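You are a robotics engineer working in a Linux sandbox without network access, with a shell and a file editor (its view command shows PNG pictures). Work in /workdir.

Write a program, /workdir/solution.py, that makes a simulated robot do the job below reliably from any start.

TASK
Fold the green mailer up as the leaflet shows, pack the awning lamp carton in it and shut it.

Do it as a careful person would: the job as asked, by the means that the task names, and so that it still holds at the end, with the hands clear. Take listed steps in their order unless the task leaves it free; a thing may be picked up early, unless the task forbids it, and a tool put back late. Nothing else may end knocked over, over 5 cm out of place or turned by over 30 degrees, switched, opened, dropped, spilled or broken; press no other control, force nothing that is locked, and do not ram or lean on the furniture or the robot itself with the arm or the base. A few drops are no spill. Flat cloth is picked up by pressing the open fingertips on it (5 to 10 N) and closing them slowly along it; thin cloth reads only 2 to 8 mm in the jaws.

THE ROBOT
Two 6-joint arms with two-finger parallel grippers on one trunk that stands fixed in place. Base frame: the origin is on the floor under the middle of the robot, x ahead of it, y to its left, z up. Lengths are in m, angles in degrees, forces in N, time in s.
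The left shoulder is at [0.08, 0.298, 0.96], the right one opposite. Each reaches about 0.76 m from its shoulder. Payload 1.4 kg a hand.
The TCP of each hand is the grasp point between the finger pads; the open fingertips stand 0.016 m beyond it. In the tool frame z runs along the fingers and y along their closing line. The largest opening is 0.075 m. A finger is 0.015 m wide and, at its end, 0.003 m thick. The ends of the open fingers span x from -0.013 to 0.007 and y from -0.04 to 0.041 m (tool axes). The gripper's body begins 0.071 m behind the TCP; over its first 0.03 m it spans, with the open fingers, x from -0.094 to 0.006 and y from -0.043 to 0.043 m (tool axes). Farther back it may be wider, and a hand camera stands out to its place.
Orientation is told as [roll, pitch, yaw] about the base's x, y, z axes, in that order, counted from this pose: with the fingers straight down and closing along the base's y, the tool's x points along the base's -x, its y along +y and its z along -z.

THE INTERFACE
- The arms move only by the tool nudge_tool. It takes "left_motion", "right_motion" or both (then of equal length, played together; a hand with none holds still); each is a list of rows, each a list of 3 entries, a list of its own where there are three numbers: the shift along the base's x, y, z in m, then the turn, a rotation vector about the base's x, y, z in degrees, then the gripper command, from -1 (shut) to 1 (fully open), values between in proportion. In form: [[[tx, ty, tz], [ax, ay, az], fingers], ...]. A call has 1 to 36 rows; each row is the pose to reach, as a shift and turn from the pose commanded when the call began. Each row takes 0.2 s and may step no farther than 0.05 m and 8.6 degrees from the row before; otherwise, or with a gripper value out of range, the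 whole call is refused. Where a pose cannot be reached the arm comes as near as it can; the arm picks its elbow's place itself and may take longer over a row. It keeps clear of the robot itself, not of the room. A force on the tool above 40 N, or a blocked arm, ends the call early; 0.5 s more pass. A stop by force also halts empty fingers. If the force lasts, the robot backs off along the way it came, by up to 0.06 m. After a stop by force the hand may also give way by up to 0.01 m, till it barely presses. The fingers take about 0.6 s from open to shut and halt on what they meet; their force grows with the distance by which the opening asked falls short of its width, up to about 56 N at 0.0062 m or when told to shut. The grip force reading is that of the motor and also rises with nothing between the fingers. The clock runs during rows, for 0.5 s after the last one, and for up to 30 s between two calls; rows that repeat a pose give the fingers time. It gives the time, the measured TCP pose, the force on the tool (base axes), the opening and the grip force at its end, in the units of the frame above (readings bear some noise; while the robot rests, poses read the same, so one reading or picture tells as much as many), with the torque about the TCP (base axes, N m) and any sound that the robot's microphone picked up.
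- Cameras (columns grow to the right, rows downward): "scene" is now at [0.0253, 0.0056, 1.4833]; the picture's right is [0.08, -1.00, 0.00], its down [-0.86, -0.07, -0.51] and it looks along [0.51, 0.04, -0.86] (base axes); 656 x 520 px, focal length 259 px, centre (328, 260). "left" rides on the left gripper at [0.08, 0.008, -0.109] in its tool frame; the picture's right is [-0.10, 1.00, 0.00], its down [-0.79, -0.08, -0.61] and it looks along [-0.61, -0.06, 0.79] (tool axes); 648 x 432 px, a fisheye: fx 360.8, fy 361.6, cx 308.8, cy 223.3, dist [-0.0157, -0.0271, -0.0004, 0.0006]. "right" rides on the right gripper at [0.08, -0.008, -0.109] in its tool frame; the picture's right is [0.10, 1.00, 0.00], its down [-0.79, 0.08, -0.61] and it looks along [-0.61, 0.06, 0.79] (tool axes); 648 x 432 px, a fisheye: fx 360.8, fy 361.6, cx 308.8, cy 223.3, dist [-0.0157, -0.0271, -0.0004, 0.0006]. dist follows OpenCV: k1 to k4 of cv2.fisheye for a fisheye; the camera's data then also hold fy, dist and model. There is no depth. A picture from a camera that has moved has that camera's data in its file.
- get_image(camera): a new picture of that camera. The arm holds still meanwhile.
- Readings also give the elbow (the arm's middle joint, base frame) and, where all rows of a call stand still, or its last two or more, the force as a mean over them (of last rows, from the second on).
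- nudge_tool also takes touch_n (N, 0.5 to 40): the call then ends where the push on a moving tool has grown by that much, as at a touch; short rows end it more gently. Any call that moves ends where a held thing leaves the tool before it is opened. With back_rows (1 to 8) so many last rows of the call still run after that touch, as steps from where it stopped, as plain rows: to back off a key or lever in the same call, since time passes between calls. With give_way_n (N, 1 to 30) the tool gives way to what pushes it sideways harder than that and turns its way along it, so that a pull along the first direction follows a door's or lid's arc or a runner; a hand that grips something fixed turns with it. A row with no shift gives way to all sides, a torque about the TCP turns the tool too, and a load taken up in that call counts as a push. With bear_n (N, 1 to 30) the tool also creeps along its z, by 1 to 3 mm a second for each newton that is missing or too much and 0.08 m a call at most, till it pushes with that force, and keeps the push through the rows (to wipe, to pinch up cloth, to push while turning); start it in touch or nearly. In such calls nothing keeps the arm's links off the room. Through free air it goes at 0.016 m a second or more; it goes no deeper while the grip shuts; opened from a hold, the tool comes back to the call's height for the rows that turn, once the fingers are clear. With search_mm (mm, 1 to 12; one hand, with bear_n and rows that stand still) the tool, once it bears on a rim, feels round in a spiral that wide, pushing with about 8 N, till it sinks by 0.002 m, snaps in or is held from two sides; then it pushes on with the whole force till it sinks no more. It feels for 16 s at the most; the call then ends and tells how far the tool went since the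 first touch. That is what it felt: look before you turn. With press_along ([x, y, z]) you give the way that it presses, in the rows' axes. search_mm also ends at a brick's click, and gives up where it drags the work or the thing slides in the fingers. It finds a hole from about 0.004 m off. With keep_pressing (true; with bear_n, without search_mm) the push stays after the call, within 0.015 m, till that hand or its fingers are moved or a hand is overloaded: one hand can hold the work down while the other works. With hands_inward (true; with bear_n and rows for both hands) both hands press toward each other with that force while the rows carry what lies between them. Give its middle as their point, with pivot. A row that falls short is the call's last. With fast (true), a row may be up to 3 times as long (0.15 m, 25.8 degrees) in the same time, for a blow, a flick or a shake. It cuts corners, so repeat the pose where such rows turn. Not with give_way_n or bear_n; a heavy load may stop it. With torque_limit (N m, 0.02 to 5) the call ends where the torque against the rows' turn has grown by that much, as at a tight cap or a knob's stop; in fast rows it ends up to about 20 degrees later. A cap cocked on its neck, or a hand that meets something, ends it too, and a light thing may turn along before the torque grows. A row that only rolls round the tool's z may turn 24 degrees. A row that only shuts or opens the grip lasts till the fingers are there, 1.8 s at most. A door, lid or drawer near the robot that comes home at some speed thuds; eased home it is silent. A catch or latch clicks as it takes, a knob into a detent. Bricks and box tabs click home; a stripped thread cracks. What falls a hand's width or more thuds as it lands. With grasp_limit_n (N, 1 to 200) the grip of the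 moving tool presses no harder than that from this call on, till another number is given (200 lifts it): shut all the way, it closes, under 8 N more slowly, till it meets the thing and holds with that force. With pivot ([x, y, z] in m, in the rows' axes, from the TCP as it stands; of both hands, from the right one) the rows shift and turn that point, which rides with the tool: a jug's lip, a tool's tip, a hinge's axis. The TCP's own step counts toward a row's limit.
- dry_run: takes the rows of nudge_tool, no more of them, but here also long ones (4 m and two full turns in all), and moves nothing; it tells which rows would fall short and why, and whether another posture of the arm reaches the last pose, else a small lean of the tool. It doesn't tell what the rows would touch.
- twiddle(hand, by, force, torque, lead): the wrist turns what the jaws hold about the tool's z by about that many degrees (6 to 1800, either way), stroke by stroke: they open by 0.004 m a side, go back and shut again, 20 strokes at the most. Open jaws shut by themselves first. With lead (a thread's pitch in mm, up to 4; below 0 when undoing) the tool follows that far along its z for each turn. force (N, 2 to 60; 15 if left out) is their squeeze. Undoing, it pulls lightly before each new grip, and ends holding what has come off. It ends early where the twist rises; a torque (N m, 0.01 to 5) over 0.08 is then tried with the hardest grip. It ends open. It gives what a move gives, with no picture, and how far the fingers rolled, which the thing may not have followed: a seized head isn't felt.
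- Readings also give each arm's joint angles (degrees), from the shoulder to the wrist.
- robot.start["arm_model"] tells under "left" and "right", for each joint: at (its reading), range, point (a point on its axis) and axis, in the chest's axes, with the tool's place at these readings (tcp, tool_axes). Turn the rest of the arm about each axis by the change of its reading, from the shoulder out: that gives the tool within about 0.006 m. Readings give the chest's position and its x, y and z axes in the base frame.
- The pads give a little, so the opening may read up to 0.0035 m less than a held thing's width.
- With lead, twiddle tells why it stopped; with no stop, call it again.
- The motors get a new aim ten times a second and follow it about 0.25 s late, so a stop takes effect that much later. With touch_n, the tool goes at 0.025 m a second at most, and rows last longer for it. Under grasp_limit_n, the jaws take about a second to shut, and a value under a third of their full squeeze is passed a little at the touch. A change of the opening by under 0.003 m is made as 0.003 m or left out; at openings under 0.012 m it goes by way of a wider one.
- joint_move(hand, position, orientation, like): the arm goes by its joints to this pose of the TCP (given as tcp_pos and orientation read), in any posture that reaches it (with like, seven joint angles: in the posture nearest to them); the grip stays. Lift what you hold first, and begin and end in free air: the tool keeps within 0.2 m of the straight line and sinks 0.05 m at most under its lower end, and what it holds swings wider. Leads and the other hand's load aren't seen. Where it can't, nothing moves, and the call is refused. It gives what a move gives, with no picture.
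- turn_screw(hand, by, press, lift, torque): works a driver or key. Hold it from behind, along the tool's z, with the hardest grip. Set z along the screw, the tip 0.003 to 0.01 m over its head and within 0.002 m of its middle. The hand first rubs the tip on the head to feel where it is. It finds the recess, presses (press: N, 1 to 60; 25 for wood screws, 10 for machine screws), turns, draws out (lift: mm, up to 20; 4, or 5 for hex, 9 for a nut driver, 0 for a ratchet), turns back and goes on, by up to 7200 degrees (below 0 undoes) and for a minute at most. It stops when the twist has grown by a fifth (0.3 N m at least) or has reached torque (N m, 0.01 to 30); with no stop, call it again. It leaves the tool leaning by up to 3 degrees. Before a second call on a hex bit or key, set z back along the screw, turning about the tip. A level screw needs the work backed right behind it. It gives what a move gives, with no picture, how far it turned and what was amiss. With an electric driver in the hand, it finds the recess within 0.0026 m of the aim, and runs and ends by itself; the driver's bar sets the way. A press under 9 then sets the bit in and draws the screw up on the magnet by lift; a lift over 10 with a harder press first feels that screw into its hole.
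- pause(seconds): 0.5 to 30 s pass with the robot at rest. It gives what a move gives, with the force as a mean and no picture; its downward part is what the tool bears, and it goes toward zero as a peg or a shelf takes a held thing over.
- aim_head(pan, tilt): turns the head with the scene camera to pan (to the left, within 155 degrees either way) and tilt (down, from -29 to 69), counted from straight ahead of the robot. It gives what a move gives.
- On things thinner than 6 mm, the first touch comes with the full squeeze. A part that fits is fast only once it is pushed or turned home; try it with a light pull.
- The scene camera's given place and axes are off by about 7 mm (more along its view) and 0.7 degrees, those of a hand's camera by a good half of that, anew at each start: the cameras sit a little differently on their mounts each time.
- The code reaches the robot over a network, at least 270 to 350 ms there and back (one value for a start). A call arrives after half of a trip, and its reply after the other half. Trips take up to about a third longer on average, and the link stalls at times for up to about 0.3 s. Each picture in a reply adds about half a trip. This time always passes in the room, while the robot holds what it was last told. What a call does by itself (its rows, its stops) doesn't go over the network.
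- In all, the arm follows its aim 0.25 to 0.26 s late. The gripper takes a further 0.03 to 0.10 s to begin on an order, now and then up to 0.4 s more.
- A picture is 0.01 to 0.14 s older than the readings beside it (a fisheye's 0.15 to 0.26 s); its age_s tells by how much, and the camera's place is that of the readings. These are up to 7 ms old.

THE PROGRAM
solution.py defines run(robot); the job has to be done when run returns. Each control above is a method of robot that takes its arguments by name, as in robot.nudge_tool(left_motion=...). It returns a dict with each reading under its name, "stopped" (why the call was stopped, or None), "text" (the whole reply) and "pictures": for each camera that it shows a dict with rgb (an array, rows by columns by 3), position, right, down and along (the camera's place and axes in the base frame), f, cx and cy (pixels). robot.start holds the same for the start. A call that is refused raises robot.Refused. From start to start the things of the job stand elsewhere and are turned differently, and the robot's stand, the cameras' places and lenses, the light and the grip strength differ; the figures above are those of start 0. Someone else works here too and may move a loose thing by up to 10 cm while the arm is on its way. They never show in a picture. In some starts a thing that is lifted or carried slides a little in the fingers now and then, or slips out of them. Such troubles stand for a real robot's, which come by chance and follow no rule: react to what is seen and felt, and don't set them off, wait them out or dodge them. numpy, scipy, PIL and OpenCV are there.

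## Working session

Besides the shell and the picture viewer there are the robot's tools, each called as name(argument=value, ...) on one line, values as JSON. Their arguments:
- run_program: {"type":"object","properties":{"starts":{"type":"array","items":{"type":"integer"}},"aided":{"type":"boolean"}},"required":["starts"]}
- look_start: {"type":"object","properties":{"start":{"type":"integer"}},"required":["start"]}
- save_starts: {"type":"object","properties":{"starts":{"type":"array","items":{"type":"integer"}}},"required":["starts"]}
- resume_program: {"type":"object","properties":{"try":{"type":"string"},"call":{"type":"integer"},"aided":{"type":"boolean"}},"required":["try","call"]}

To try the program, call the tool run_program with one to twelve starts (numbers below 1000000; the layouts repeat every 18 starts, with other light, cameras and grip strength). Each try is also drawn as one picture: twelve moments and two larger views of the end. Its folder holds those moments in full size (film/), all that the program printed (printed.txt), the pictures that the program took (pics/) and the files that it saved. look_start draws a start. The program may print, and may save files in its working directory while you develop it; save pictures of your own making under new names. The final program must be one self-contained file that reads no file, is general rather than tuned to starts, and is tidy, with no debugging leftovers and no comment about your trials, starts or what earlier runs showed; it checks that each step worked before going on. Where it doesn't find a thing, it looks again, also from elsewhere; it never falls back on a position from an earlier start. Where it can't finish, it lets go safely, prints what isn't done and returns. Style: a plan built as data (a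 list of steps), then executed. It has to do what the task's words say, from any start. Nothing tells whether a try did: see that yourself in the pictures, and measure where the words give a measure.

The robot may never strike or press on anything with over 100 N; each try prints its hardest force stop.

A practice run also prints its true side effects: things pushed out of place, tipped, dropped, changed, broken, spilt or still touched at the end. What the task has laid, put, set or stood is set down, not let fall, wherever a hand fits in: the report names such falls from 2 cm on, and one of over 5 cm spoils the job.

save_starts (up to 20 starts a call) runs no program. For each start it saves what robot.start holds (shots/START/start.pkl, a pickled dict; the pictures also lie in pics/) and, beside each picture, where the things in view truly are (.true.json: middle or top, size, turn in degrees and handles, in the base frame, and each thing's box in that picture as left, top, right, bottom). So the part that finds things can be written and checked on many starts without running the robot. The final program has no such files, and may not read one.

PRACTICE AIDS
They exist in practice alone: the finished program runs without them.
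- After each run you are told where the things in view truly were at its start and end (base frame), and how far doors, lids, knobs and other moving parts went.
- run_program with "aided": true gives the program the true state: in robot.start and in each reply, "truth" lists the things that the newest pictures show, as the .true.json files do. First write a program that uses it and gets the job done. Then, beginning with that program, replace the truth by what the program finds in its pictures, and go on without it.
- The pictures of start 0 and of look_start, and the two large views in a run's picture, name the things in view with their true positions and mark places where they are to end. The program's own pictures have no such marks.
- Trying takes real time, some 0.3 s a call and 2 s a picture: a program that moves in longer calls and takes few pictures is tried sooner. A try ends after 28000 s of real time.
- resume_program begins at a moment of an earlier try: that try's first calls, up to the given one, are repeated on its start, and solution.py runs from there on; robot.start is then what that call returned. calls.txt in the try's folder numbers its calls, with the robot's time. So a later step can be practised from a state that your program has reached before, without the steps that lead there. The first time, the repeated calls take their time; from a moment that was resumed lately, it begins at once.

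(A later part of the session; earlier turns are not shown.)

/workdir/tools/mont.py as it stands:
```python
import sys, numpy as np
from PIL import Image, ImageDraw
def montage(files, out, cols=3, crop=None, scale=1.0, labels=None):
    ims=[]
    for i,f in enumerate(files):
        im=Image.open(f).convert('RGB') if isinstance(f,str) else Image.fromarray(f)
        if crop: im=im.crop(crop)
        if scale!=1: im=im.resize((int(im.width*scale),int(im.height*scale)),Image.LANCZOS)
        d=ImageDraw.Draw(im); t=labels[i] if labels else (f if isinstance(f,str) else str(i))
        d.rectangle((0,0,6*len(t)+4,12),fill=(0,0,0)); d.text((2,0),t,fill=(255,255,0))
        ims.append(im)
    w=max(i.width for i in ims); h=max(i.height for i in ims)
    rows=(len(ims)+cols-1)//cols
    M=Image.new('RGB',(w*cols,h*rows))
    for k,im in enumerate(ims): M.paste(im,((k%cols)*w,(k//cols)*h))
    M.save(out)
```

```bash
cd /workdir; cat exp/job.py; cat exp/x4.py; cat exp/m1p.py; cat exp/fs.py; cat src/motion.py; cat src/model.py
```

```text
import pickle
np.set_printoptions(precision=4, suppress=True, linewidth=170)
_out=open('log.txt','w')
def print(*a): _out.write(' '.join(map(str,a))+'\n'); _out.flush()
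SIM=globals().get('SIM')
GRID=[vec(0,0,0,a,b,c)*np.pi/180 for a in sorted(np.arange(-7.5,7.6,1.5),key=abs) for b in sorted(np.arange(-7.5,7.6,1.5),key=abs) for c in (0,-4,4)]
SHORT={'front wall':'front','back wall':'back','lid':'lid','tuck flap':'flap'}
for _s in SIDES:
    SHORT.update({_s+' front ear':_s+' front ear',_s+' back ear':_s+' back ear',_s+' outer wall':_s+' outer',_s+' wall top':_s+' top',_s+' inner wall':_s+' inner',_s+' lid wing':_s+' wing'})
ABBR={n:''.join(w[0] for w in n.split()).upper() if ' ' in n else n for n in PANELS}
class Job(Rig):
    def __init__(self,robot):
        super().__init__(robot); self.angles={n:0.0 for n in PANELS if n!='floor'}; self.when={}; self.calls=0; self.log=[]; self.states={}; self.seen=set(); self.t0=time.time(); self.memo={}
        self.truth(robot.start); self.box=self.true_box; self.angle=dict(self.angles)
        if not (SIM and SIM.P.get('blind')) and 'STATE' not in globals():
            for s,a in self.arms.items(): a.mount=fit_mount(View(robot.start['pictures'][s]),s,0.075)[0]
        if 'STATE' in globals():
            st=pickle.loads(STATE)
            for s in SIDES: self.arms[s].__dict__.update(st.pop(s))
            self.__dict__.update(st)
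    def truth(self,r):
        for t in r.get('truth') or []:
            n=t['name'][13:]
            if t['name']=='green mailer': self.true_box=pose(rz(np.radians(t['yaw'])),[t['centre'][0],t['centre'][1],0.74]); self.tilt=(t['tilt'],round(t['centre'][2]*1e3-741.5))
            elif n in SHORT: self.angles[SHORT[n]]=t['now']; self.when[SHORT[n]]=self.calls
            elif 'carton' in t['name']: self.carton=t
    def state(self): return pickle.dumps({**{s:vars(self.arms[s]) for s in SIDES},**{k:getattr(self,k) for k in ('calls','seen','box','angle','angles','true_box','memo')}})
    def note(self,r):
        (super().note(r) if 'left_opening' in r else None); self.truth(r); self.calls+=1; self.states[self.calls]=self.state()
        extra=[l for l in r['text'].split('\n') if l.strip() and not l.startswith(('left_','right_','chest','head','time_s','stops so far','left joints','right joints'))]
        if extra and not r.get('pictures'): print('   TEXT',self.calls,' '.join(extra)[:230])
        self.log.append(dict(call=self.calls,want={s:a.want for s,a in self.arms.items()},offset={s:a.offset for s,a in self.arms.items()},r=r,box=self.true_box,angles=dict(self.angles)))
    def go(self,arm,*ways,step=FAST,degrees=0,**kw):
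        ways=[w.but(pace=min(w.pace,step)) for w in ways]
        for w in ways:
            q,room=solve(arm.side,self.box@w.T)
            if room<0 and not SIM: print('   NO ROOM',arm.side,np.degrees(q).round()); break
        return self.move({arm:[w.carried(self.box) for w in ways]},**kw)
    def now(self,arm): return arm.wanted().carried(inverse(self.box))
    def tips(self,arm):
        T=inverse(self.true_box)@(SIM.body(arm.side+'T') if SIM else arm.measured())
        return apply(T,vec(0,0,TIP))
    def show(self,tag,**kw):
        if not SIM and globals().get('PICS') and tag not in ('tilted','pinched'):
            for c in PICS: self.note(self.robot.get_image(camera=c))
        B=self.true_box
        print(f"[{self.calls}] {tag} t={self.reply['time_s']:.0f} box {B[0,3]*1e3:.0f},{B[1,3]*1e3:.0f},{np.degrees(np.arctan2(B[1,0],B[0,0])):.0f}"+(f' tilt{self.tilt}' if self.tilt[0] or abs(self.tilt[1])>1 else ''),
              ' '.join(f"{s[0]}{(self.tips(a)*1e3).round().astype(int).tolist()}w{a.opening*1e3:.0f}".replace(' ','') for s,a in self.arms.items() if self.tips(a)[2]<0.2),
              ' '.join(f'{ABBR[k]}={v:.0f}'+'?'*(self.when.get(k,-9)<self.calls-2) for k,v in self.angles.items() if abs(v)>2.5))
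        if SIM and SIM.P.get('film'): SIM.film.append((tag,SIM.shot(**{**SIM.P.get('view',{}),**kw})))
    def look(self,arm):
        s=arm.side
        if SIM and SIM.P.get('blind'):
            self.note(self.robot.pause(seconds=0.2)); self.box=self.true_box; self.angle=dict(self.angles); e=SIM.P.get('err',0)
            arm.offset=solve(s,pose(p=SIM.rng.normal(0,e,3))@SIM.body(s+'T'))[0]-arm.joints; return
        r=self.robot.get_image(camera=s); self.note(r); V=View(r['pictures'][s]); self.box=self.true_box; self.angle=dict(self.angles)
        first=s not in self.seen; self.seen.add(s); q=arm.joints; M=arm.mount; dq0=arm.offset; C0=inverse(arm.measured()@M)@self.box; x0=np.zeros(6)
        if first:
            k=best_overlap(V,[nudged(x)@C0 for x in GRID],fold(self.angle))
            F=Fit([(V,lambda x:nudged(x)@C0)],lambda x:self.angle,[0.015]*3+[0.07]*3,GRID[k],reaches=(24,16,10,6))
            x0=solve(s,self.box@inverse(nudged(F.x)@C0)@inverse(M))[0]-q-dq0
        F=Fit([(V,lambda x:inverse(forward(s,q+dq0+x)@M)@self.box)],lambda x:self.angle,np.radians([1,1,1,2,2,2])*(3 if first else 0.6),x0,reaches=(20,12,6,3))
        before=arm.measured()
        if F.count>30: arm.offset=dq0+F.x
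        print('   look',s,F.count,round(F.rms,2),np.degrees(arm.offset).round(1),'moved',(self.box[:3,:3].T@(arm.measured()-before)[:3,3]*1000).round(1))
        self.states[self.calls]=self.state()
    def refresh(self): self.box=self.true_box; self.angle=dict(self.angles)
def run(robot):
    job=Job(robot)
    try: main(job)
    except Exception:
        import traceback; print(traceback.format_exc())
    if not SIM: pickle.dump(dict(log=job.log,states=job.states),open('log.pkl','wb')); print('real',round(time.time()-job.t0))
    return job
PICS=('scene',)
def main(job):
    x=job.box[0,3]; P=plan(job); L=job.arms['left']; R=job.arms['right']; o=L.out; m=-1; across=P[10][3]
    f0=job.robot.start['pictures']['scene']['f']; st=(SIM and SIM.P.get('st')) or min((7,25,43,61,79),key=lambda k:abs(FS[k]-f0))
    def do(*ks):
        for k in ks:
            f,*args=P[k] if isinstance(k,int) else k; print('==',k if isinstance(k,int) else '',f.__name__,args[0].side); f(job,*args)
    wingpry=(pry,L,'left wing',o*WING_U+0.205*AWAY,o,0.0542,-AWAY)
    front=(*P[11][:-1],168,(),(30,90))
    if st in (7,61):
        do(0,*[(slide,L,place_at(0.30,0.17,-90))]*(st==61),wingpry,(hold,R,0.0*o-0.02*AWAY,[(b,l) for l in (30,40,50) for b in (70,50,90,30)],10,0.06,{'back':95,'lid':10}),(lift_lid,L),(let_go,R),
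           (hold,R,0.035*o-0.04*AWAY,[(b,l) for l in (35,45,52) for b in (90,70,50,30,10)],10,0,{'back':125}),(fold_back,L,155 if st==7 else 165,30,st==61),(let_go,R))
    elif st==25: do(0,8,(hold,R,-0.04*o+0.02*AWAY,across),front,(let_go,R))
    elif st==79: do(0,(slide,L,place_at(0.347,0.13,-80)),8,(hold,R,-0.04*o+0.02*AWAY,across),(*front[:-3],145,(),(30,)),(let_go,R))
    else: do(0,(pry,L,'left inner',o*INNER_U,o,0.061,-AWAY),(hold,R,0.04*o+0.0*AWAY,across),13,24,(park,L),(let_go,R))
def plan(job):
    s='left' if job.box[1,3]>0 else 'right'; s=job.memo.setdefault('side',s); L=job.arms[s]; R=job.other(L); o=L.out; m=MIRROR[s]; t=R.side
    across=[(b,l) for l in (25,35,45) for b in (90,70,50,30)]
    def flap(a): g=MIRROR[a.side]; return (sweep,a,a.side+' outer',(g*0.158,-0.03),(g*0.238,-0.03),slanted(leaning(a.out,40,-AWAY),range(8,41,4)),92,(a.side+' top',a.side+' inner'))
    def front_ear(a): g=MIRROR[a.side]; return (sweep,a,a.side+' front ear',(g*0.148,-0.1),(g*0.166,-0.1),[leaning(a.out,l,a.out) for l in (35,25,15)],138)
    def pry_flap(a): return (pry,a,a.side+' inner',a.out*INNER_U-0.04*AWAY,a.out,0.061,-AWAY,range(12,41,4))
    return [(park,R),
      (pry,L,s+' back ear',o*EAR_U+0.093*AWAY,o,0.0624,-AWAY),
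      (hold,R,-0.05*o-0.015*AWAY,across),
      (sweep,L,s+' back ear',(m*0.147,0.093),(m*0.1665,0.093),slanted(leaning(o,40,-AWAY),range(0,41,4)),138),
      (raise_back,L,False),(let_go,R),(park,R),
      (drag,L,place_at(0.385,np.clip(job.box[1,3],-0.2,0.2),-90)),
      (pry,L,'front',0.04*o-HALF_V*AWAY,-AWAY,0.0629,-o,(0,)), pry_flap(L),
      (hold,R,-0.06*o+0.02*AWAY,across),
      (sweep,L,'front',(m*0.04,-0.109),(m*0.04,-0.1285),[leaning(-AWAY,l,-o) for l in (35,25,15,10,5)],138),
      front_ear(L), flap(L), (let_go,R),(park,L), pry_flap(R), (park,R),
      (hold,L,0.06*o-0.035*AWAY,[(0,8),(0,15)]),
      front_ear(R),
      (sweep,R,t+' back ear',(-m*0.147,0.105),(-m*0.1665,0.105),slanted(leaning(-o,45,-AWAY),range(20,41,4)),138),
      flap(R),(stand_back,R),(let_go,L),(roll,L),
      (unpinch,R),(park,R),(hold,L,0.06*o-0.035*AWAY,[(0,8)]),(roll,R)]
FS= {4: 266.5, 22: 270.3, 40: 325.8, 58: 267.6, 76: 299.3, 94: 260.4, 7: 287.8, 25: 269.6, 43: 267.7, 61: 271.6, 79: 280.6, 97: 271.5}


UP, RIGHT, AWAY = vec(0, 0, 1), vec(1, 0, 0), vec(0, 1, 0)
OPEN, TIP = 0.075, 0.0155
FAST, STEADY, GENTLE = 0.047, 0.015, 0.004
JOINT_FRICTION = np.radians([0.4, 0.88, 0.95, 1.05, 0.95, 1.0])
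JOINT_STIFFNESS = vec(75, 75, 75, 13, 13, 10)


class Way:
    """A point on a hand's way: the tool's pose, the opening, the force and moment with which the fingertips push,
    and the longest row by which it is approached."""

    def __init__(self, T, opening, push=(0, 0, 0), twist=(0, 0, 0), pace=FAST):
        self.T, self.opening, self.push, self.twist, self.pace = T, opening, vec(*push), vec(*twist), pace

    def carried(self, M):
        return self.but(T=M @ self.T, push=M[:3, :3] @ self.push, twist=M[:3, :3] @ self.twist)

    def but(self, shift=(0, 0, 0), **changes):
        return Way(**{**vars(self), "T": pose(p=shift) @ self.T, **changes})

    def toward(self, other, t):
        return Way(blend(self.T, other.T, t), other.opening if other.opening == 0 else
                   (1 - t) * self.opening + t * other.opening,
                   (1 - t) * self.push + t * other.push, (1 - t) * self.twist + t * other.twist)


def way(tip, R, opening, finger=None, **more):
    """The fingertips' middle at `tip`, or the inner edge of the end of the finger that lies toward `finger`."""
    across = 0 if finger is None else np.sign(R[:, 1] @ finger) * opening / 2
    return Way(pose(R, tip - R @ vec(0, across, TIP)), opening, **more)


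def leaning(toward, degrees, camera):
    """Tool axes with the wrist leaning from the vertical toward a level direction."""
    a = np.radians(degrees)
    return aim(-np.sin(a) * unit(toward) - np.cos(a) * UP, camera)


def about(point, axis, degrees):
    R = turn(unit(axis) * np.radians(degrees))
    return pose(R, point - R @ point)


class Arm:
    """One arm: what it was told, what it reads, and how its true joint angles differ from those."""

    def __init__(self, side, reply):
        self.side, self.out = side, MIRROR[side] * RIGHT
        self.offset = np.zeros(6)
        self.note(reply)
        self.asked = self.opening
        self.restart(reply)

    def note(self, reply):
        self.joints = solve(self.side, read_pose(reply, self.side))[0]
        self.opening, self.squeeze = reply[self.side + "_opening"], reply[self.side + "_gripper_force"]

    def restart(self, reply):
        self.command, self.want = read_pose(reply, self.side), self.joints
        self.lead, self.push, self.twist = np.zeros(6), np.zeros(3), np.zeros(3)

    def measured(self):
        return forward(self.side, self.joints + self.offset)

    def wanted(self):
        return Way(forward(self.side, self.want + self.offset), self.asked, self.push, self.twist)

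    def command_for(self, goal):
        """The pose to command so that the soft joints, against their friction, bring the tool to the goal."""
        q = np.clip(solve(self.side, goal.T)[0] - self.offset, JOINT_LOW, JOINT_HIGH)
        self.lead = np.clip(self.lead + (q - self.want) / np.radians(0.25), -1, 1)
        self.want, self.asked, self.push, self.twist = q, goal.opening, goal.push, goal.twist
        wrench = np.r_[goal.push, goal.twist + np.cross(TIP * goal.T[:3, 2], goal.push)]
        q = q + JOINT_FRICTION * self.lead + jacobian(self.side, q).T @ wrench / JOINT_STIFFNESS
        return forward(self.side, np.clip(q, JOINT_LOW, JOINT_HIGH))


class Rig:
    """The robot's two arms."""

    def __init__(self, robot):
        self.robot, self.reply = robot, robot.start
        self.arms = {side: Arm(side, robot.start) for side in SIDES}

    def note(self, reply):
        self.reply = reply
        for arm in self.arms.values():
            arm.note(reply)
            if reply["stopped"]:
                arm.restart(reply)

    def other(self, arm):
        return self.arms["left" if arm.side == "right" else "right"]

    def move(self, ways, grip=None):
        """Takes each arm through its list of ways, given in the base frame; tells whether it got through unstopped."""
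        count = max(map(len, ways.values()))
        ways = {arm: [arm.wanted()] + path + path[-1:] * (count - len(path)) for arm, path in ways.items()}
        rows = {arm: [] for arm in ways}
        last = {arm: arm.command for arm in ways}

        def parts(pairs, length, angle):
            return max(int(max(d / length, np.degrees(a) / angle)) + 1 for d, a in (gap(A, B) for A, B in pairs))

        for k in range(count):
            n = parts([(path[k].T, path[k + 1].T) for path in ways.values()], min(p[k + 1].pace for p in ways.values()), 8)
            for i in range(n):
                goals = {arm: arm.command_for(path[k].toward(path[k + 1], (i + 1) / n)) for arm, path in ways.items()}
                m = parts([(last[arm], goals[arm]) for arm in ways], 0.049, 8.4)
                for arm in ways:
                    rows[arm] += [(blend(last[arm], goals[arm], (j + 1) / m), arm.asked) for j in range(m)]
                last = goals
        for k in range(0, max(map(len, rows.values())), 36):
            motions = {"grasp_limit_n": grip} if grip else {}
            for arm in ways:
                C, arm.command = arm.command, rows[arm][k:k + 36][-1][0]
                motions[arm.side + "_motion"] = [
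                    [(T[:3, 3] - C[:3, 3]).tolist(), np.degrees(rotvec(T[:3, :3] @ C[:3, :3].T)).tolist(),
                     float(np.clip(2 * opening / OPEN - 1, -1, 1))] for T, opening in rows[arm][k:k + 36]]
            self.note(self.robot.nudge_tool(**motions))
            if self.reply["stopped"]:
                return False
        return True


# The mailer's frame: origin on the table under the middle of its floor, u to the right, v toward the lid, z up.
CARD = 0.003
HALF_U, HALF_V, WALL = 0.1083, 0.0665, 0.063
EAR_U, WING_U, TOP_U, INNER_U, END_U = 0.105, 0.0965, 0.1713, 0.1782, 0.2392
LID_V, FLAP_V, END_V = 0.1294, 0.2591, 0.3153


def both_halves(points):
    return points + [(-u, v) for u, v in points[::-1]]


def make_panels():
    """name: (parent, point on the crease, direction of the crease, outline in the flat blank)"""
    panels = {
        "floor": (None, (0, 0), (1, 0), both_halves([(HALF_U, -HALF_V), (HALF_U, HALF_V)])),
        "front": ("floor", (0, -HALF_V), (-1, 0), both_halves(
            [(0.003, -0.119), (0.008, -0.1225), (0.0108, -LID_V), (EAR_U, -LID_V), (EAR_U, -HALF_V)])),
        "back": ("floor", (0, HALF_V), (1, 0), both_halves([(EAR_U, HALF_V), (EAR_U, LID_V)])),
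        "lid": ("back", (0, LID_V), (1, 0), both_halves([(WING_U, LID_V), (WING_U, FLAP_V)])),
        "flap": ("lid", (0, FLAP_V), (1, 0), both_halves(
            [(0.0925, FLAP_V), (0.0918, 0.299), (0.0888, 0.3065), (0.083, 0.3122), (0.075, END_V)])),
    }
    ear = [(EAR_U, 0.0695), (0.162, 0.0695), (0.1674, 0.0745), (0.1674, 0.1118), (0.145, 0.1243), (EAR_U, 0.1272)]
    wing = [(WING_U, 0.133), (0.106, 0.1343), (0.1175, 0.1408), (0.131, 0.155), (0.141, 0.170), (0.1507, 0.188),
            (0.1507, 0.233), (WING_U, 0.2527)]
    for side, s in MIRROR.items():
        def add(name, parent, crease, outline):
            panels[f"{side} {name}"] = (parent, (s * crease, 0), (0, -s), [(s * u, v) for u, v in outline])
        add("front ear", "front", EAR_U, [(u, -v) for u, v in ear])
        add("back ear", "back", EAR_U, ear)
        add("outer", "floor", HALF_U, [(HALF_U, -HALF_V), (TOP_U, -HALF_V), (TOP_U, HALF_V), (HALF_U, HALF_V)])
        add("top", f"{side} outer", TOP_U, [(TOP_U, -0.0635), (INNER_U, -0.0635), (INNER_U, 0.0635), (TOP_U, 0.0635)])
        add("inner", f"{side} top", INNER_U, [(INNER_U, -0.0632), (END_U, -0.0602), (END_U, 0.0602), (INNER_U, 0.0632)])
        add("wing", "lid", WING_U, wing)
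    return panels


PANELS = make_panels()


def fold(angles):
    """Where each panel of the flat blank gets to, for crease angles in degrees."""
    placed = {"floor": np.eye(4)}
    for name, (parent, point, axis, _) in PANELS.items():
        if parent:
            R, pivot = turn(vec(*axis, 0) * np.radians(angles.get(name, 0.0))), vec(*point, CARD / 2)
            placed[name] = placed[parent] @ pose(R, pivot - R @ pivot)
    return placed


def trace_outline(outline, step=0.005):
    """Points along an outline with the outward direction at each, and the closed outline in short pieces."""
    corners = np.array(outline, float)
    following = np.roll(corners, -1, 0)
    sense = np.sign(np.sum(corners[:, 0] * following[:, 1] - corners[:, 1] * following[:, 0]))
    points, outward, ring = [], [], []
    for a, b in zip(corners, following):
        n, d = max(1, round(np.linalg.norm(b - a) / step)), unit(b - a)
        points += [a + (b - a) * (i + 0.5) / n for i in range(n)]
        outward += [sense * vec(d[1], -d[0])] * n
        ring += [a + (b - a) * i / n for i in range(0, n, 3)]
    return [np.column_stack([x, np.full(len(x), z)]) for x, z in ((points, CARD / 2), (outward, 0), (ring, CARD / 2))]


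OUTLINES = {name: trace_outline(panel[3]) for name, panel in PANELS.items()}
```

```bash
cd /workdir; cat sim/world.py; cat sim/run.py; cat src/kin.py; cat src/body.py
```

```text
"""Stand-in for the robot and the mailer, for developing motions."""
import pickle,json,os,copy,mujoco
from scipy.spatial import ConvexHull
for f in ['kin','cam','model','body']: exec(open(f'/workdir/src/{f}.py').read())
KP=vec(75,75,75,13,13,10); BAND=np.radians([0.4,0.88,0.95,1.05,0.95,1.0])
LONG={'front':'front wall','back':'back wall','lid':'lid','flap':'tuck flap'}
for s in SIDES: LONG.update({s+' front ear':s+' front ear',s+' back ear':s+' back ear',s+' outer':s+' outer wall',s+' top':s+' wall top',s+' inner':s+' inner wall',s+' wing':s+' lid wing'})
LENGTH={'front':.21,'back':.21,'lid':.193,'flap':.185,'ear':.058,'outer':.133,'top':.127,'inner':.127,'wing':.12}
def S(a): return ' '.join(f'{x:.6g}' for x in np.ravel(a))
def slab(rows): return np.array([(x,y,z) for z,x0,x1,y0,y1 in rows for x in (x0,x1) for y in (y0,y1)])
def boxv(c,h): return np.array(c)+np.array([(a,b,d) for a in(-1,1) for b in(-1,1) for d in(-1,1)])*h
def cyl(a,b,r,n=10):
    a,b=vec(*a),vec(*b); R=aim(b-a,(0.3,0.9,0.2)); ring=np.array([R@vec(np.cos(t),np.sin(t),0)*r for t in np.arange(n)*2*np.pi/n]); return np.vstack([a+ring,b+ring])
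FINGER=[slab([(0.016,-.0076,.006,0,.0025),(-.0111,-.026,.006,0,.0073)]),slab([(-.0111,-.026,.006,.0002,.0073),(-.033,-.045,.006,.0008,.016)]),slab([(-.033,-.045,.006,.0008,.016),(-.055,-.075,.006,.001,.025),(-.07,-.094,.006,.001,.027)])]
def layout(i):
    T={}
    for c in ['scene','left','right']:
        for t in json.load(open(f'/workdir/shots/{i%18}/pics/000_{c}.true.json'))['things']: T[t['name']]=t
    return T
class World:
    class Refused(Exception): pass
    def __init__(self,start,aided=True,seed=None,place=None,angles={},**par):
        rng=self.rng=np.random.default_rng(start if seed is None else seed); self.aided=aided
        P=self.P=dict(k=rng.uniform(.8,1.4),mu_f=rng.uniform(.7,1.0),mu_c=rng.uniform(.45,.6),mu_t=.5,neg=-130,limit=175,sett=rng.uniform(.56,.6),offs=1.0,imp=10,noslip=0,click=12,mass=0.48); P.update(par)
        self.start0=pickle.load(open(f'/workdir/shots/{start%18}/start.pkl','rb')); L=layout(start)
        m=L['green mailer']; x,y,yaw=place or (*m['centre'][:2],m['yaw']); self.meshes=[]; self.look={}
        def geom(name,V,colour,attr): self.meshes.append(f'<mesh name="{name}" vertex="{S(V)}"/>'); self.look[name]=(V,colour); return f'<geom name="{name}" type="mesh" mesh="{name}" {attr}/>'
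        def panel(n):
            parent,pt,ax,outline=PANELS[n]; o=np.array(outline); V=np.array([(*p,z) for p in o for z in (0,CARD)])
            area=abs(np.sum(o[:,0]*np.roll(o[:,1],-1)-o[:,1]*np.roll(o[:,0],-1)))/2
            j=f'<joint name="{n}" pos="{S((*pt,CARD/2))}" axis="{S((*ax,0))}" range="{P["neg"]} {P["limit"]}" armature="2e-5" solreflimit="0.005 1" solimpfriction="0.99 0.99 0.001"/>' if parent else '<freejoint name="floor"/>'
            at='' if parent else f'pos="{x} {y} 0.7401" euler="0 0 {yaw}"'
            return f'<body name="{n}" {at}>'+j+geom(n,V,(62,128,78),f'mass="{area*P["mass"]}" friction="{P["mu_c"]}" contype="1" conaffinity="1"')+''.join(panel(c) for c in PANELS if PANELS[c][0]==n)+'</body>'
        def arm(s):
            bit=2 if s=='left' else 4; A=f'contype="{bit}" conaffinity="{7-bit}" mass="0.001" priority="1" friction="0.5"'; dark=(38,38,40); k=[0]
            def g(V,a=A,c=dark): k[0]+=1; return geom(f'{s}{k[0]}',V,c,a)
            def J(i,pos,ax,mass): return f'<body name="{s}L{i}" pos="{S(pos)}" gravcomp="1"><inertial pos="0 0 0" mass="{mass}" diaginertia="1e-3 1e-3 1e-3"/><joint name="{s}J{i}" axis="{ax}" armature="{0.05 if i<3 else 0.01}" damping="{KP[i]*0.09}" frictionloss="{KP[i]*BAND[i]}" solimpfriction="0.999 0.999 0.001" solreffriction="0.005 1"/>'
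            F=''.join(f'<body name="{s}F{i}" gravcomp="1"><inertial pos="0 0 0" mass="0.05" diaginertia="2e-5 2e-5 2e-5"/><joint name="{s}F{i}" type="slide" axis="0 {sg} 0" range="-0.002 0.0375" armature="0.3" damping="30"/>'+''.join(g(V*(1,sg,1),A.replace('"0.5"',f'"{P["mu_f"]} 0.003" condim="4"')) for V in FINGER)+'</body>' for i,sg in enumerate((1,-1)))
            hand=g(boxv((-.044,0,-.08),(.05,.043,.01)))+g(cyl((-.044,0,-.09),(-.044,0,-.195),.03))+g(boxv((-.083,0,-.101),(.014,.012,.011)))+g(boxv((.035,0,-.119),(.05,.006,.005)))+g(boxv((.092,-.008*MIRROR[s],-.121),(.011,.011,.011)))
            return (J(0,arm_base(s),'0 0 1',1)+J(1,(.02,0,0),'0 1 0',1)+g(cyl((0,0,0),(0,0,.264),.04),'contype="0" conaffinity="0"',(230,225,220))+J(2,(0,0,.264),'0 1 0',.8)+g(cyl((0,0,0),(.22,0,.05),.035),A,(230,225,220))
                +J(3,(.245,0,.06),'0 1 0',.5)+g(cyl((0,-.035,0),(0,.035,0),.03))+g(cyl((.04,0,-.074),(.092,0,-.074),.029))+J(4,(0,0,-.074),'-1 0 0',.3)+J(5,(0,0,0),'0 0 -1',.3)
                +f'<body name="{s}T" pos="{S(DOWN@WRIST_TO_TCP)}" quat="0 0 1 0" gravcomp="1"><inertial pos="-0.04 0 -0.1" mass="0.3" diaginertia="5e-4 5e-4 5e-4"/>'+hand+F+'</body>'*7)
        def loose(n,t,half,mass,col): return f'<body name="{n}" pos="{t["centre"][0]} {t["centre"][1]} {0.7435+half[2]}" euler="0 0 {t["yaw"]}"><freejoint name="{n}"/>'+geom(n,boxv((0,0,0),half),col,f'mass="{mass}" friction="0.5"')+'</body>'
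        things=loose('carton',L['awning lamp carton'],(.065,.026,.016),.08,(225,200,60))
        if 'drill bit' in L: things+=loose('bit',L['drill bit'],(.052,.003,.003),.02,(90,70,40))
        self.look['table']=(boxv((.5,.05,.72),(.42,.7,.02)),(205,168,120)); self.look['platform']=(boxv((-.05,0,.825),(.195,.42,.027)),(50,50,52))
        bodies=panel('floor')+arm('left')+arm('right')
        xml=f'''<mujoco><option timestep="0.002" cone="elliptic" impratio="{P['imp']}" integrator="implicitfast" noslip_iterations="{P['noslip']}"><flag multiccd="enable"/></option>
<default><geom solref="0.005 1" solimp="0.95 0.99 0.001"/></default><asset>{''.join(self.meshes)}</asset><worldbody><geom name="table" type="plane" size="2 2 0.1" pos="0 0 0.74" friction="{P['mu_t']}"/>{bodies}{things}</worldbody>
<contact>{''.join(f'<exclude body1="{s} outer" body2="{s} inner"/>' for s in SIDES)}</contact>
<equality>{''.join(f'<joint joint1="{s}F0" joint2="{s}F1" solref="0.005 1" solimp="0.99 0.999 0.001"/>' for s in SIDES)}</equality>
<actuator>{''.join(f'<position joint="{s}J{i}" kp="{KP[i]}"/>' for s in SIDES for i in range(6))}{''.join(f'<position joint="{s}F{i}" kp="18000" forcelimited="true" forcerange="-56 56"/>' for s in SIDES for i in range(2))}</actuator></mujoco>'''
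        m=self.m=mujoco.MjModel.from_xml_string(xml); d=self.d=mujoco.MjData(m)
        self.names=[n for n in PANELS if n!='floor']; self.jid=np.array([m.joint(n).id for n in self.names]); self.qa=m.jnt_qposadr[self.jid]; da=m.jnt_dofadr[self.jid]
        self.K=np.array([LENGTH[n.split()[-1]] for n in self.names])*P['k']; m.jnt_stiffness[self.jid]=self.K; m.dof_damping[da]=self.K*0.03; m.dof_frictionloss[da]=self.K*np.radians(P.get('band',2.5))
        self.set=np.zeros(len(self.names)); self.latched={s:False for s in SIDES}
        for n,a in angles.items(): i=self.names.index(n); d.qpos[self.qa[i]]=self.set[i]=np.radians(a)
        self.aq={s:m.joint(s+'J0').qposadr[0] for s in SIDES}; self.cmd={}; self.aim={}; self.goal={}; self.grip={}; self.limit={}; self.gpos={}; self.dq={}; self.wob={}; self.mount={}; self.camerr={}
        for k,s in enumerate(SIDES):
            self.dq[s]=np.radians(rng.normal(0,1,6)*[1,.7,.9,1.8,2.5,3])*P['offs']; self.wob[s]=rng.normal(0,1,(6,6))*np.radians(.25)*P['offs']
            self.cmd[s]=read_pose(self.start0,s); q=self.q0=solve(s,self.cmd[s])[0]; self.aim[s]=q.copy(); self.goal[s]=q.copy(); d.qpos[self.aq[s]:self.aq[s]+6]=q+self.off(s,q); d.qpos[self.aq[s]+6:self.aq[s]+8]=.0375
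            self.grip[s]=self.gpos[s]=.075; self.limit[s]=56
            self.mount[s]=inverse(self.cmd[s])@View(self.start0['pictures'][s]).T; self.camerr[s]=pose(turn(rng.normal(0,.004,3)*P['offs']),rng.normal(0,.002,3)*P['offs'])
        self.camerr['scene']=pose(turn(rng.normal(0,.007,3)*P['offs']),rng.normal(0,.004,3)*P['offs']); self.head=list(self.start0['head pan, tilt']); self.sceneT=View(self.start0['pictures']['scene']).T
        self.events=[]; self.film=[]; self.rays={}; self.calls=0; self.hard=0; self.touched=set(); self.sound=[]; self.ontick=None; self.peak=np.zeros(len(self.names))
        self.planes={}
        for n,(V,c) in self.look.items(): e=np.unique(ConvexHull(V).equations.round(6),axis=0); self.planes[n]=(e,V.mean(0),np.linalg.norm(V-V.mean(0),axis=1).max(),vec(*c))
        self.wait(0.3); self.d.time=0; self.origin={n:self.body(n) for n in ('carton','bit') if n in self.look}
        self.start=self.reply(None); self.start['pictures']={c:self.picture(c) for c in ('scene','left','right')}
    def off(self,s,q): return self.dq[s]+self.wob[s]@np.sin(q)
    def body(self,n): b=self.d.body(n); return pose(b.xmat.reshape(3,3),b.xpos)
    def q(self,s): t=self.d.qpos[self.aq[s]:self.aq[s]+6]; return t-self.off(s,t-self.dq[s])
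    def opening(self,s): return float(self.d.qpos[self.aq[s]+6:self.aq[s]+8].sum())
    def angles(self): return dict(zip(self.names,np.degrees(self.d.qpos[self.qa])))
    def tick(self):
        m,d=self.m,self.d; th=d.qpos[self.qa]; y=np.radians(15); c=self.P['sett']; self.peak=np.maximum(self.peak,th)
        self.set=np.where(th>y,np.maximum(self.set,c*(th-y)),np.where(th<-y,np.minimum(self.set,c*(th+y)),self.set))
        back=np.radians(18); self.set=np.where(self.set>0,np.minimum(self.set,np.maximum(th+back,0)),np.maximum(self.set,np.minimum(th-back,0)))
        m.qpos_spring[self.qa]=self.set
        for k,s in enumerate(SIDES):
            ii=[self.names.index(f'{s} {n}') for n in ('outer','top','inner')]; a=np.degrees(th[ii])
            if not self.latched[s] and abs(a[0]-90)<self.P['click'] and abs(a.sum()-270)<self.P['click']*.7: self.latched[s]=True; m.jnt_stiffness[self.jid[ii]]=8; self.sound.append('click'); self.note(s+' click')
            if self.latched[s]: m.qpos_spring[self.qa[ii]]=np.pi/2
            self.aim[s]+=(self.goal[s]-self.aim[s])*0.13; d.ctrl[6*k:6*k+6]=self.aim[s]+self.off(s,self.aim[s])
            lim=self.limit[s]; w=self.opening(s); want=self.grip[s]-(0.0062 if self.grip[s]<1e-4 else 0); rate=0.02*(0.125 if lim>=56 or want>self.gpos[s] else 0.075 if lim>=8 else 0.025)
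            self.gpos[s]=max(self.gpos[s]+np.clip(want-self.gpos[s],-rate,rate),w-0.0065); d.ctrl[12+2*k:14+2*k]=self.gpos[s]/2; m.actuator_forcerange[12+2*k:14+2*k]=(-min(lim,56),56)
        mujoco.mj_step(m,d,10)
        if self.ontick: self.ontick(self)
    def wait(self,t):
        for _ in range(int(round(t/0.02))): self.tick()
    def note(self,t): self.events.append(f'{self.d.time:.0f}s call {self.calls}: {t}')
    def wrench(self,s): q=self.q(s); J=jacobian(s,q); return -np.linalg.solve(J@J.T+1e-5*np.eye(6),J@(KP*(self.aim[s]-q)))
    def load(self,s):
        mujoco.mj_rnePostConstraint(self.m,self.d); b=self.m.body(s+'L0').id; return float(np.linalg.norm(self.d.cfrc_ext[b:b+9,3:].sum(0)))
    def contacts(self):
        out={}; f=np.zeros(6)
        for i,c in enumerate(self.d.contact):
            a,b=sorted((self.m.geom(c.geom1).name,self.m.geom(c.geom2).name)); mujoco.mj_contactForce(self.m,self.d,i,f)
            if f[0]>0.02: out[a,b]=out.get((a,b),0)+f[0]
        return out
    def reply(self,stopped,text=''):
        r=dict(stopped=stopped,text=text+' '.join(self.sound),time_s=round(self.d.time,1)); self.sound=[]; r['head pan, tilt']=list(self.head)
        for k,s in enumerate(SIDES):
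            q=self.q(s); T=forward(s,q); W=self.wrench(s); g=MIRROR[s]; a=np.degrees(q)
            r.update({s+'_tcp_pos':T[:3,3].round(4).tolist(),s+'_orientation':Rotation.from_matrix(T[:3,:3]@DOWN).as_euler('xyz',degrees=True).round(1).tolist(),s+'_wrist_force':W[:3].round(1).tolist(),s+'_moment':W[3:].round(2).tolist(),
                s+'_opening':round(max(0,self.opening(s)),4),s+'_gripper_force':round(max(0,-self.d.actuator_force[12+2*k]),1),s+'_joint angles':np.round([g*a[0],a[1],0,a[2]+90,a[3]+90,g*a[4]+90,g*a[5]],1).tolist()})
        if self.aided:
            def thing(n,T,h): return dict(name=n,centre=apply(T,(0,0,h)).tolist(),yaw=np.degrees(np.arctan2(T[1,0],T[0,0])),tilt=round(np.degrees(np.arccos(min(1,T[2,2])))))
            r['truth']=[thing('green mailer',self.body('floor'),CARD/2),thing('awning lamp carton',self.body('carton'),0)]+[dict(name='green mailer '+LONG[n],now=round(a,1)) for n,a in self.angles().items()]
        r['pictures']={}; return r
    def shortfall(self,P,G):
        Q={}
        for s in SIDES:
            Q[s],room=solve(s,P[s])
            if room<-0.003: return Q,f'{s}: out of reach {np.degrees(Q[s]).round()}'
        B={s:balls(s,Q[s],G[s]) for s in SIDES}
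        for s in SIDES:
            if body_clearance(s,B[s])<0: return Q,f"{s}: the arm would meet the robot's body"
        return Q,('the arm would meet the other arm' if arm_clearance(B['left'],B['right'])<-0.005 else None)
    def nudge_tool(self,left_motion=None,right_motion=None,grasp_limit_n=None):
        M={s:r for s,r in zip(SIDES,(left_motion,right_motion)) if r}; n=len(next(iter(M.values()))); self.calls+=1
        assert 1<=n<=36 and all(len(r)==n for r in M.values())
        C=dict(self.cmd); rows={s:[pose(turn(np.radians(a))@C[s][:3,:3],C[s][:3,3]+t) for t,a,g in r] for s,r in M.items()}
        for s in M:
            for A,B in zip([C[s]]+rows[s],rows[s]):
                dd,a=gap(A,B)
                if dd>0.0501 or a>np.radians(8.61): raise self.Refused('row too long')
            if any(abs(g)>1 for _,_,g in M[s]): raise self.Refused('gripper value')
            if grasp_limit_n: self.limit[s]=grasp_limit_n
        self.wait(0.18); stopped=None; text=''
        for i in range(n):
            P={s:rows[s][i] if s in M else C[s] for s in SIDES}; only=all(gap(P[s],self.cmd[s])[0]<1e-6 and gap(P[s],self.cmd[s])[1]<1e-5 for s in M); changed=False
            for s in M: g=(M[s][i][2]+1)*0.0375; changed|=abs(g-self.grip[s])>1e-4; self.grip[s]=g
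            Q,why=self.shortfall(P,{s:self.opening(s) for s in SIDES})
            if why:
                if not text: text=f'out of reach, approached as far as the arm can: row {i+1} ({why}) '; self.note(text)
                Q={s:np.clip(Q[s],JOINT_LOW,JOINT_HIGH) if 'reach' in why and s in Q else self.goal[s] for s in SIDES}
            A=dict(self.goal); self.cmd=P; steps=max(10,int(max(np.abs(Q[s]-A[s]).max() for s in M)/0.025))
            for k in range(steps+(80 if only and changed else 0)):
                if k>=steps and all(abs(self.d.qvel[self.m.joint(s+'F0').dofadr[0]])<0.003 for s in M): break
                for s in M: self.goal[s]=A[s]+(Q[s]-A[s])*min(1,(k+1)/steps)
                self.tick()
                if k%5==4:
                    for s in M:
                        F=self.load(s); lag=gap(forward(s,self.aim[s]),forward(s,self.q(s)))[0]; slow=np.abs(self.d.qvel[self.m.joint(s+'J0').dofadr[0]:][:6]).max()<0.2; self.hard=max(self.hard,F)
                        if F>38 or (slow and lag>0.078): stopped=f'stopped in row {i+1} ({s} hand): force {F:.0f} N, lag {lag:.3f}'
                    if stopped: break
            if stopped:
                self.note(stopped)
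                for s in SIDES: self.goal[s]=self.q(s); self.cmd[s]=forward(s,self.goal[s])
                break
        self.wait(0.5); r=self.reply(stopped,text+(stopped or '')); self.wait(0.18); return r
    def pause(self,seconds): self.calls+=1; self.wait(seconds+0.35); return self.reply(None)
    def aim_head(self,pan,tilt):
        self.calls+=1; H=lambda p,t: pose(rz(np.radians(p))@ry(np.radians(t)),(0,0,1.51)); self.sceneT=H(pan,tilt)@inverse(H(*self.head))@self.sceneT; self.head=[pan,tilt]; self.wait(1); return self.reply(None)
    def get_image(self,camera): self.calls+=1; self.wait(0.25); r={k:v for k,v in self.reply(None).items() if k in('truth','text','stopped')}; r['pictures']={camera:self.picture(camera)}; self.wait(0.25); return r
    def picture(self,c):
        p=dict(self.start0['pictures'][c]); T=self.sceneT if c=='scene' else forward(c,self.q(c))@self.mount[c]; p.update(position=T[:3,3],right=T[:3,0],down=T[:3,1],along=T[:3,2])
        if c not in self.rays: h,w=p['rgb'].shape[:2]; self.rays[c]=View(p).rays(np.dstack(np.meshgrid(np.arange(w),np.arange(h)))).astype(np.float32)
        if self.P.get('blind'): p['rgb']=p['rgb']*0; return p
        p['rgb']=self.render((T if c=='scene' else self.body(c+'T')@self.mount[c])@self.camerr[c],self.rays[c],hide=(c+'10',c+'11') if c!='scene' else ()); return p
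    def render(self,T,rays,hide=()):
        h,w=rays.shape[:2]; D=rays.reshape(-1,3); depth=np.full(len(D),9,np.float32); img=np.full((len(D),3),150,np.float32); sun=unit((-.3,.35,1))
        coarse=rays[4::8,4::8]; cell=(np.minimum(np.arange(h)//8,coarse.shape[0]-1)[:,None]*coarse.shape[1]+np.minimum(np.arange(w)//8,coarse.shape[1]-1)).ravel(); coarse=coarse.reshape(-1,3)
        def cast(d,n,b):
            a=d@n.T; t=b/np.where(np.abs(a)<1e-9,1e-9,a); enter=np.where(a<0,t,-9); k=enter.argmax(1); t0=enter[np.arange(len(k)),k]; return t0,k,(t0<np.where(a>=0,t,9).min(1))&(t0>0.004)
        for name,(e,c,r,col) in self.planes.items():
            if name in hide: continue
            B=np.eye(4) if name in('table','platform') else self.body(self.m.body(self.m.geom(name).bodyid[0]).name); C=inverse(B)@T
            n=(e[:,:3]@C[:3,:3]).astype(np.float32); b=(-e[:,3]-e[:,:3]@C[:3,3]).astype(np.float32); far=np.linalg.norm(c-C[:3,3])+r
            fat=b+np.float32(far*0.03); idx=np.flatnonzero((cast(coarse,n,fat)[2]|(fat.min()>-0.005))[cell])
            if not len(idx): continue
            t,k,hit=cast(D[idx],n,b); hit&=t<depth[idx]; N=e[:,:3]@B[:3,:3].T
            depth[idx[hit]]=t[hit]; img[idx[hit]]=(col*(0.55+0.45*np.maximum(N@sun,0)+0.1*N[:,0]**2)[:,None])[k[hit]]
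        return np.clip(cv2.GaussianBlur(img.reshape(h,w,3),(0,0),0.7),0,255).astype(np.uint8)
    def shot(self,eye=(-.35,-.45,.4),size=(330,250),f=420,at=(0,0.03,0.05)):
        B=self.body('floor'); B=pose(rz(np.arctan2(B[1,0],B[0,0])),(B[0,3],B[1,3],.74)); e=apply(B,eye); R=aim(apply(B,at)-e,(0,0,-1))@rz(-np.pi/2)
        X,Y=np.meshgrid(np.arange(size[0])-size[0]/2,np.arange(size[1])-size[1]/2); rays=np.dstack([X/f,Y/f,np.ones_like(X)]); rays/=np.linalg.norm(rays,axis=2,keepdims=True)
        return self.render(pose(R,e),rays.astype(np.float32),hide=('platform','left12','left13','right12','right13'))
"""usage: run.py prog.py start [k=v ...]"""
import sys,time,os
sys.path[:0]=['/workdir/sim','/workdir/tools']
from world import *
from mont import montage
def trial(prog,start,out=None,extra={},**par):
    W=World(start,**par); out=out or f'/tmp/sim{start}'; os.makedirs(out,exist_ok=True); src=open(prog).read(); os.chdir(out)
    G={'SIM':W,**extra}; exec(compile(src,prog,'exec'),G); W.job=G['run'](W); return W,G
if __name__=='__main__':
    par={k:eval(v) for k,v in (a.split('=',1) for a in sys.argv[3:])}; t=time.time(); par.setdefault('film',1); par.setdefault('blind',1); keep=par.pop('keep',20)
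    W,G=trial(os.path.abspath(sys.argv[1]),int(sys.argv[2]),**par)
    print(open('log.txt').read()); print('sim',round(W.d.time),'real',round(time.time()-t),{k:round(v,2) for k,v in W.P.items() if k in('k','mu_f','mu_c','sett')})
    if W.film: montage([f for _,f in W.film][-keep:],'/workdir/out/film.png',cols=4,labels=[l for l,_ in W.film][-keep:])
import time

import cv2
import numpy as np
from scipy import ndimage
from scipy.optimize import least_squares
from scipy.spatial.transform import Rotation

SIDES = ("left", "right")
MIRROR = {"left": -1.0, "right": 1.0}
DOWN = np.diag([-1.0, 1.0, -1.0])
WRIST_TO_TCP = np.array([0.044, 0.0, 0.1663])
UPPER_ARM, FOREARM, FOREARM_BEND, WRIST_LINK = 0.264, np.hypot(0.245, 0.06), np.arctan2(0.06, 0.245), 0.074
JOINT_LOW = np.radians([-148, -88, -88, -178, -88, -118])
JOINT_HIGH = np.radians([148, 118, 85, -2, 88, 118])


def vec(*values):
    return np.array(values, float)


def unit(v):
    return np.asarray(v, float) / np.linalg.norm(v)


def rx(a):
    c, s = np.cos(a), np.sin(a)
    return np.array([[1, 0, 0], [0, c, -s], [0, s, c]])


def ry(a):
    c, s = np.cos(a), np.sin(a)
    return np.array([[c, 0, s], [0, 1, 0], [-s, 0, c]])


def rz(a):
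    c, s = np.cos(a), np.sin(a)
    return np.array([[c, -s, 0], [s, c, 0], [0, 0, 1]])


def turn(rotvec):
    return cv2.Rodrigues(np.asarray(rotvec, float))[0]


def rotvec(R):
    return Rotation.from_matrix(R).as_rotvec()


def pose(R=np.eye(3), p=(0, 0, 0)):
    T = np.eye(4)
    T[:3, :3], T[:3, 3] = R, p
    return T


def inverse(T):
    return pose(T[:3, :3].T, -T[:3, :3].T @ T[:3, 3])


def apply(T, points):
    return np.asarray(points, float) @ T[:3, :3].T + T[:3, 3]


def blend(A, B, t):
    return pose(turn(t * rotvec(B[:3, :3] @ A[:3, :3].T)) @ A[:3, :3], (1 - t) * A[:3, 3] + t * B[:3, 3])


def gap(A, B):
    """Distance and angle between two poses."""
    return np.linalg.norm(A[:3, 3] - B[:3, 3]), np.linalg.norm(rotvec(B[:3, :3] @ A[:3, :3].T))


def arm_base(side):
    return vec(0.06, -0.3 * MIRROR[side], 0.96)


def chain(side, q):
    """Tool pose, and a point on and the direction of each joint's axis."""
    R0 = rz(q[0])
    R1, R2, R3 = R0 @ ry(q[1]), R0 @ ry(q[1] + q[2]), R0 @ ry(q[1] + q[2] + q[3])
    R4 = R3 @ rx(-q[4])
    R5 = R4 @ rz(-q[5]) @ DOWN
    shoulder = arm_base(side) + 0.02 * R0[:, 0]
    elbow = shoulder + UPPER_ARM * R1[:, 2]
    wrist = elbow + R2 @ vec(0.245, 0, 0.06)
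    centre = wrist - WRIST_LINK * R3[:, 2]
    points = np.array([arm_base(side), shoulder, elbow, wrist, centre, centre])
    axes = np.array([R0[:, 2], R0[:, 1], R0[:, 1], R0[:, 1], -R3[:, 0], -R4[:, 2]])
    return pose(R5, centre + R5 @ WRIST_TO_TCP), points, axes


def forward(side, q):
    return chain(side, q)[0]


def jacobian(side, q):
    T, points, axes = chain(side, q)
    return np.vstack([np.cross(axes, T[:3, 3] - points).T, axes.T])


def solve(side, T):
    """Joint angles for a tool pose, and the room (rad) left to the nearest limit; below 0: out of reach."""
    centre = T[:3, 3] - T[:3, :3] @ WRIST_TO_TCP - arm_base(side)
    yaw = np.arctan2(centre[1], centre[0])
    M = rz(-yaw) @ T[:3, :3] @ DOWN
    pitch = np.arctan2(M[0, 2], M[2, 2])
    swing = np.arcsin(np.clip(M[1, 2], -1, 1))
    roll = -np.arctan2(M[1, 0], M[1, 1])
    r = np.hypot(centre[0], centre[1]) - 0.02 + WRIST_LINK * np.sin(pitch)
    h = centre[2] + WRIST_LINK * np.cos(pitch)
    c = (r * r + h * h - UPPER_ARM ** 2 - FOREARM ** 2) / (2 * UPPER_ARM * FOREARM)
    bend = np.arccos(np.clip(c, -1, 1))
    shoulder = np.arctan2(r, h) - np.arctan2(FOREARM * np.sin(bend), UPPER_ARM + FOREARM * np.cos(bend))
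    elbow = bend - np.pi / 2 + FOREARM_BEND
    q = vec(yaw, shoulder, elbow, pitch - shoulder - elbow, swing, roll)
    room = min((q - JOINT_LOW).min(), (JOINT_HIGH - q).min(), bend - 0.25 if c < 1 else 0.75 - c)
    return q, room


def read_pose(reply, side):
    R = Rotation.from_euler("xyz", reply[side + "_orientation"], degrees=True).as_matrix() @ DOWN
    return pose(R, reply[side + "_tcp_pos"])


def read_joints(reply, side):
    a, s = np.radians(reply[side + "_joint angles"]), MIRROR[side]
    return vec(s * a[0], a[1], a[3] - np.pi / 2, a[4] - np.pi / 2, s * (a[5] - np.pi / 2), s * a[6])


def aim(pointing, back):
    """Tool axes: z along `pointing`, x (the camera's side) as near to `back` as can be."""
    z = unit(pointing)
    x = unit(np.asarray(back, float) - np.dot(back, z) * z)
    return np.column_stack([x, np.cross(z, x), z])


# An arm as balls: (frame, centre, radius). Frames: finger (y from the pad's face), tool, wrist link, forearm.
BALLS = [("finger", (0, 0.001, 0.012), 0.007), ("finger", (-0.002, 0.003, -0.009), 0.011),
         ("finger", (-0.034, 0.012, -0.036), 0.012), ("finger", (-0.087, 0.017, -0.062), 0.012),
         ("finger", (0, 0.016, -0.053), 0.012), ("tool", (-0.003, 0.036, -0.075), 0.012),
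         ("tool", (-0.003, -0.036, -0.075), 0.012), ("tool", (-0.085, 0.036, -0.08), 0.012),
         ("tool", (-0.085, -0.036, -0.08), 0.012), ("tool", (-0.044, 0, -0.112), 0.033),
         ("tool", (-0.044, 0, -0.168), 0.036), ("tool", (-0.09, 0, -0.102), 0.016), ("tool", (0.012, 0, -0.116), 0.013),
         ("tool", (0.05, 0, -0.116), 0.013), ("tool", (0.089, 0, -0.12), 0.021), ("wrist", (0.074, 0, 0), 0.036),
         ("wrist", (0.071, 0, 0.025), 0.034), ("wrist", (0.005, 0, 0.072), 0.053), ("forearm", (-0.06, 0, -0.023), 0.035),
         ("forearm", (-0.13, 0, -0.035), 0.038), ("forearm", (-0.2, 0, -0.05), 0.04)]
PLATFORM = vec(-0.3, -0.436, 0.784), vec(0.158, 0.436, 0.865)
BALL_FRAME = np.array([{"wrist": 1, "forearm": 2}.get(f, 0) for f, _, _ in BALLS] + [0] * 5)
BALL_CENTRE = np.array([c for _, c, _ in BALLS] + [vec(*c) * (1, -1, 1) for _, c, _ in BALLS[:5]])
BALL_RADIUS = np.array([r for _, _, r in BALLS + BALLS[:5]])
BALL_SPREAD = np.outer([0.5] * 5 + [0] * (len(BALLS) - 5) + [-0.5] * 5, vec(0, 1, 0))


def balls(side, q, opening):
    T, points, _ = chain(side, q)
    frames = np.array([T, pose(rz(q[0]) @ ry(q[1:4].sum()), points[4]), pose(rz(q[0]) @ ry(q[1:3].sum()), points[3])])
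    F = frames[BALL_FRAME]
    return np.einsum("nij,nj->ni", F[:, :3, :3], BALL_CENTRE + opening * BALL_SPREAD) + F[:, :3, 3]


def body_clearance(side, centres):
    """Room between an arm's balls and the robot's platform and that arm's own foot."""
    outside = np.maximum(PLATFORM[0] - centres, centres - PLATFORM[1])
    platform = np.linalg.norm(np.maximum(outside, 0), axis=1) + np.minimum(outside.max(1), 0)
    foot = np.linalg.norm(centres[:, :2] - arm_base(side)[:2], axis=1) - 0.08 + 9 * (centres[:, 2] > 1.03)
    return (np.minimum(platform, foot) - BALL_RADIUS).min()


def arm_clearance(a, b):
    return (np.linalg.norm(a[:, None] - b, axis=2) - BALL_RADIUS[:, None] - BALL_RADIUS).min()
```

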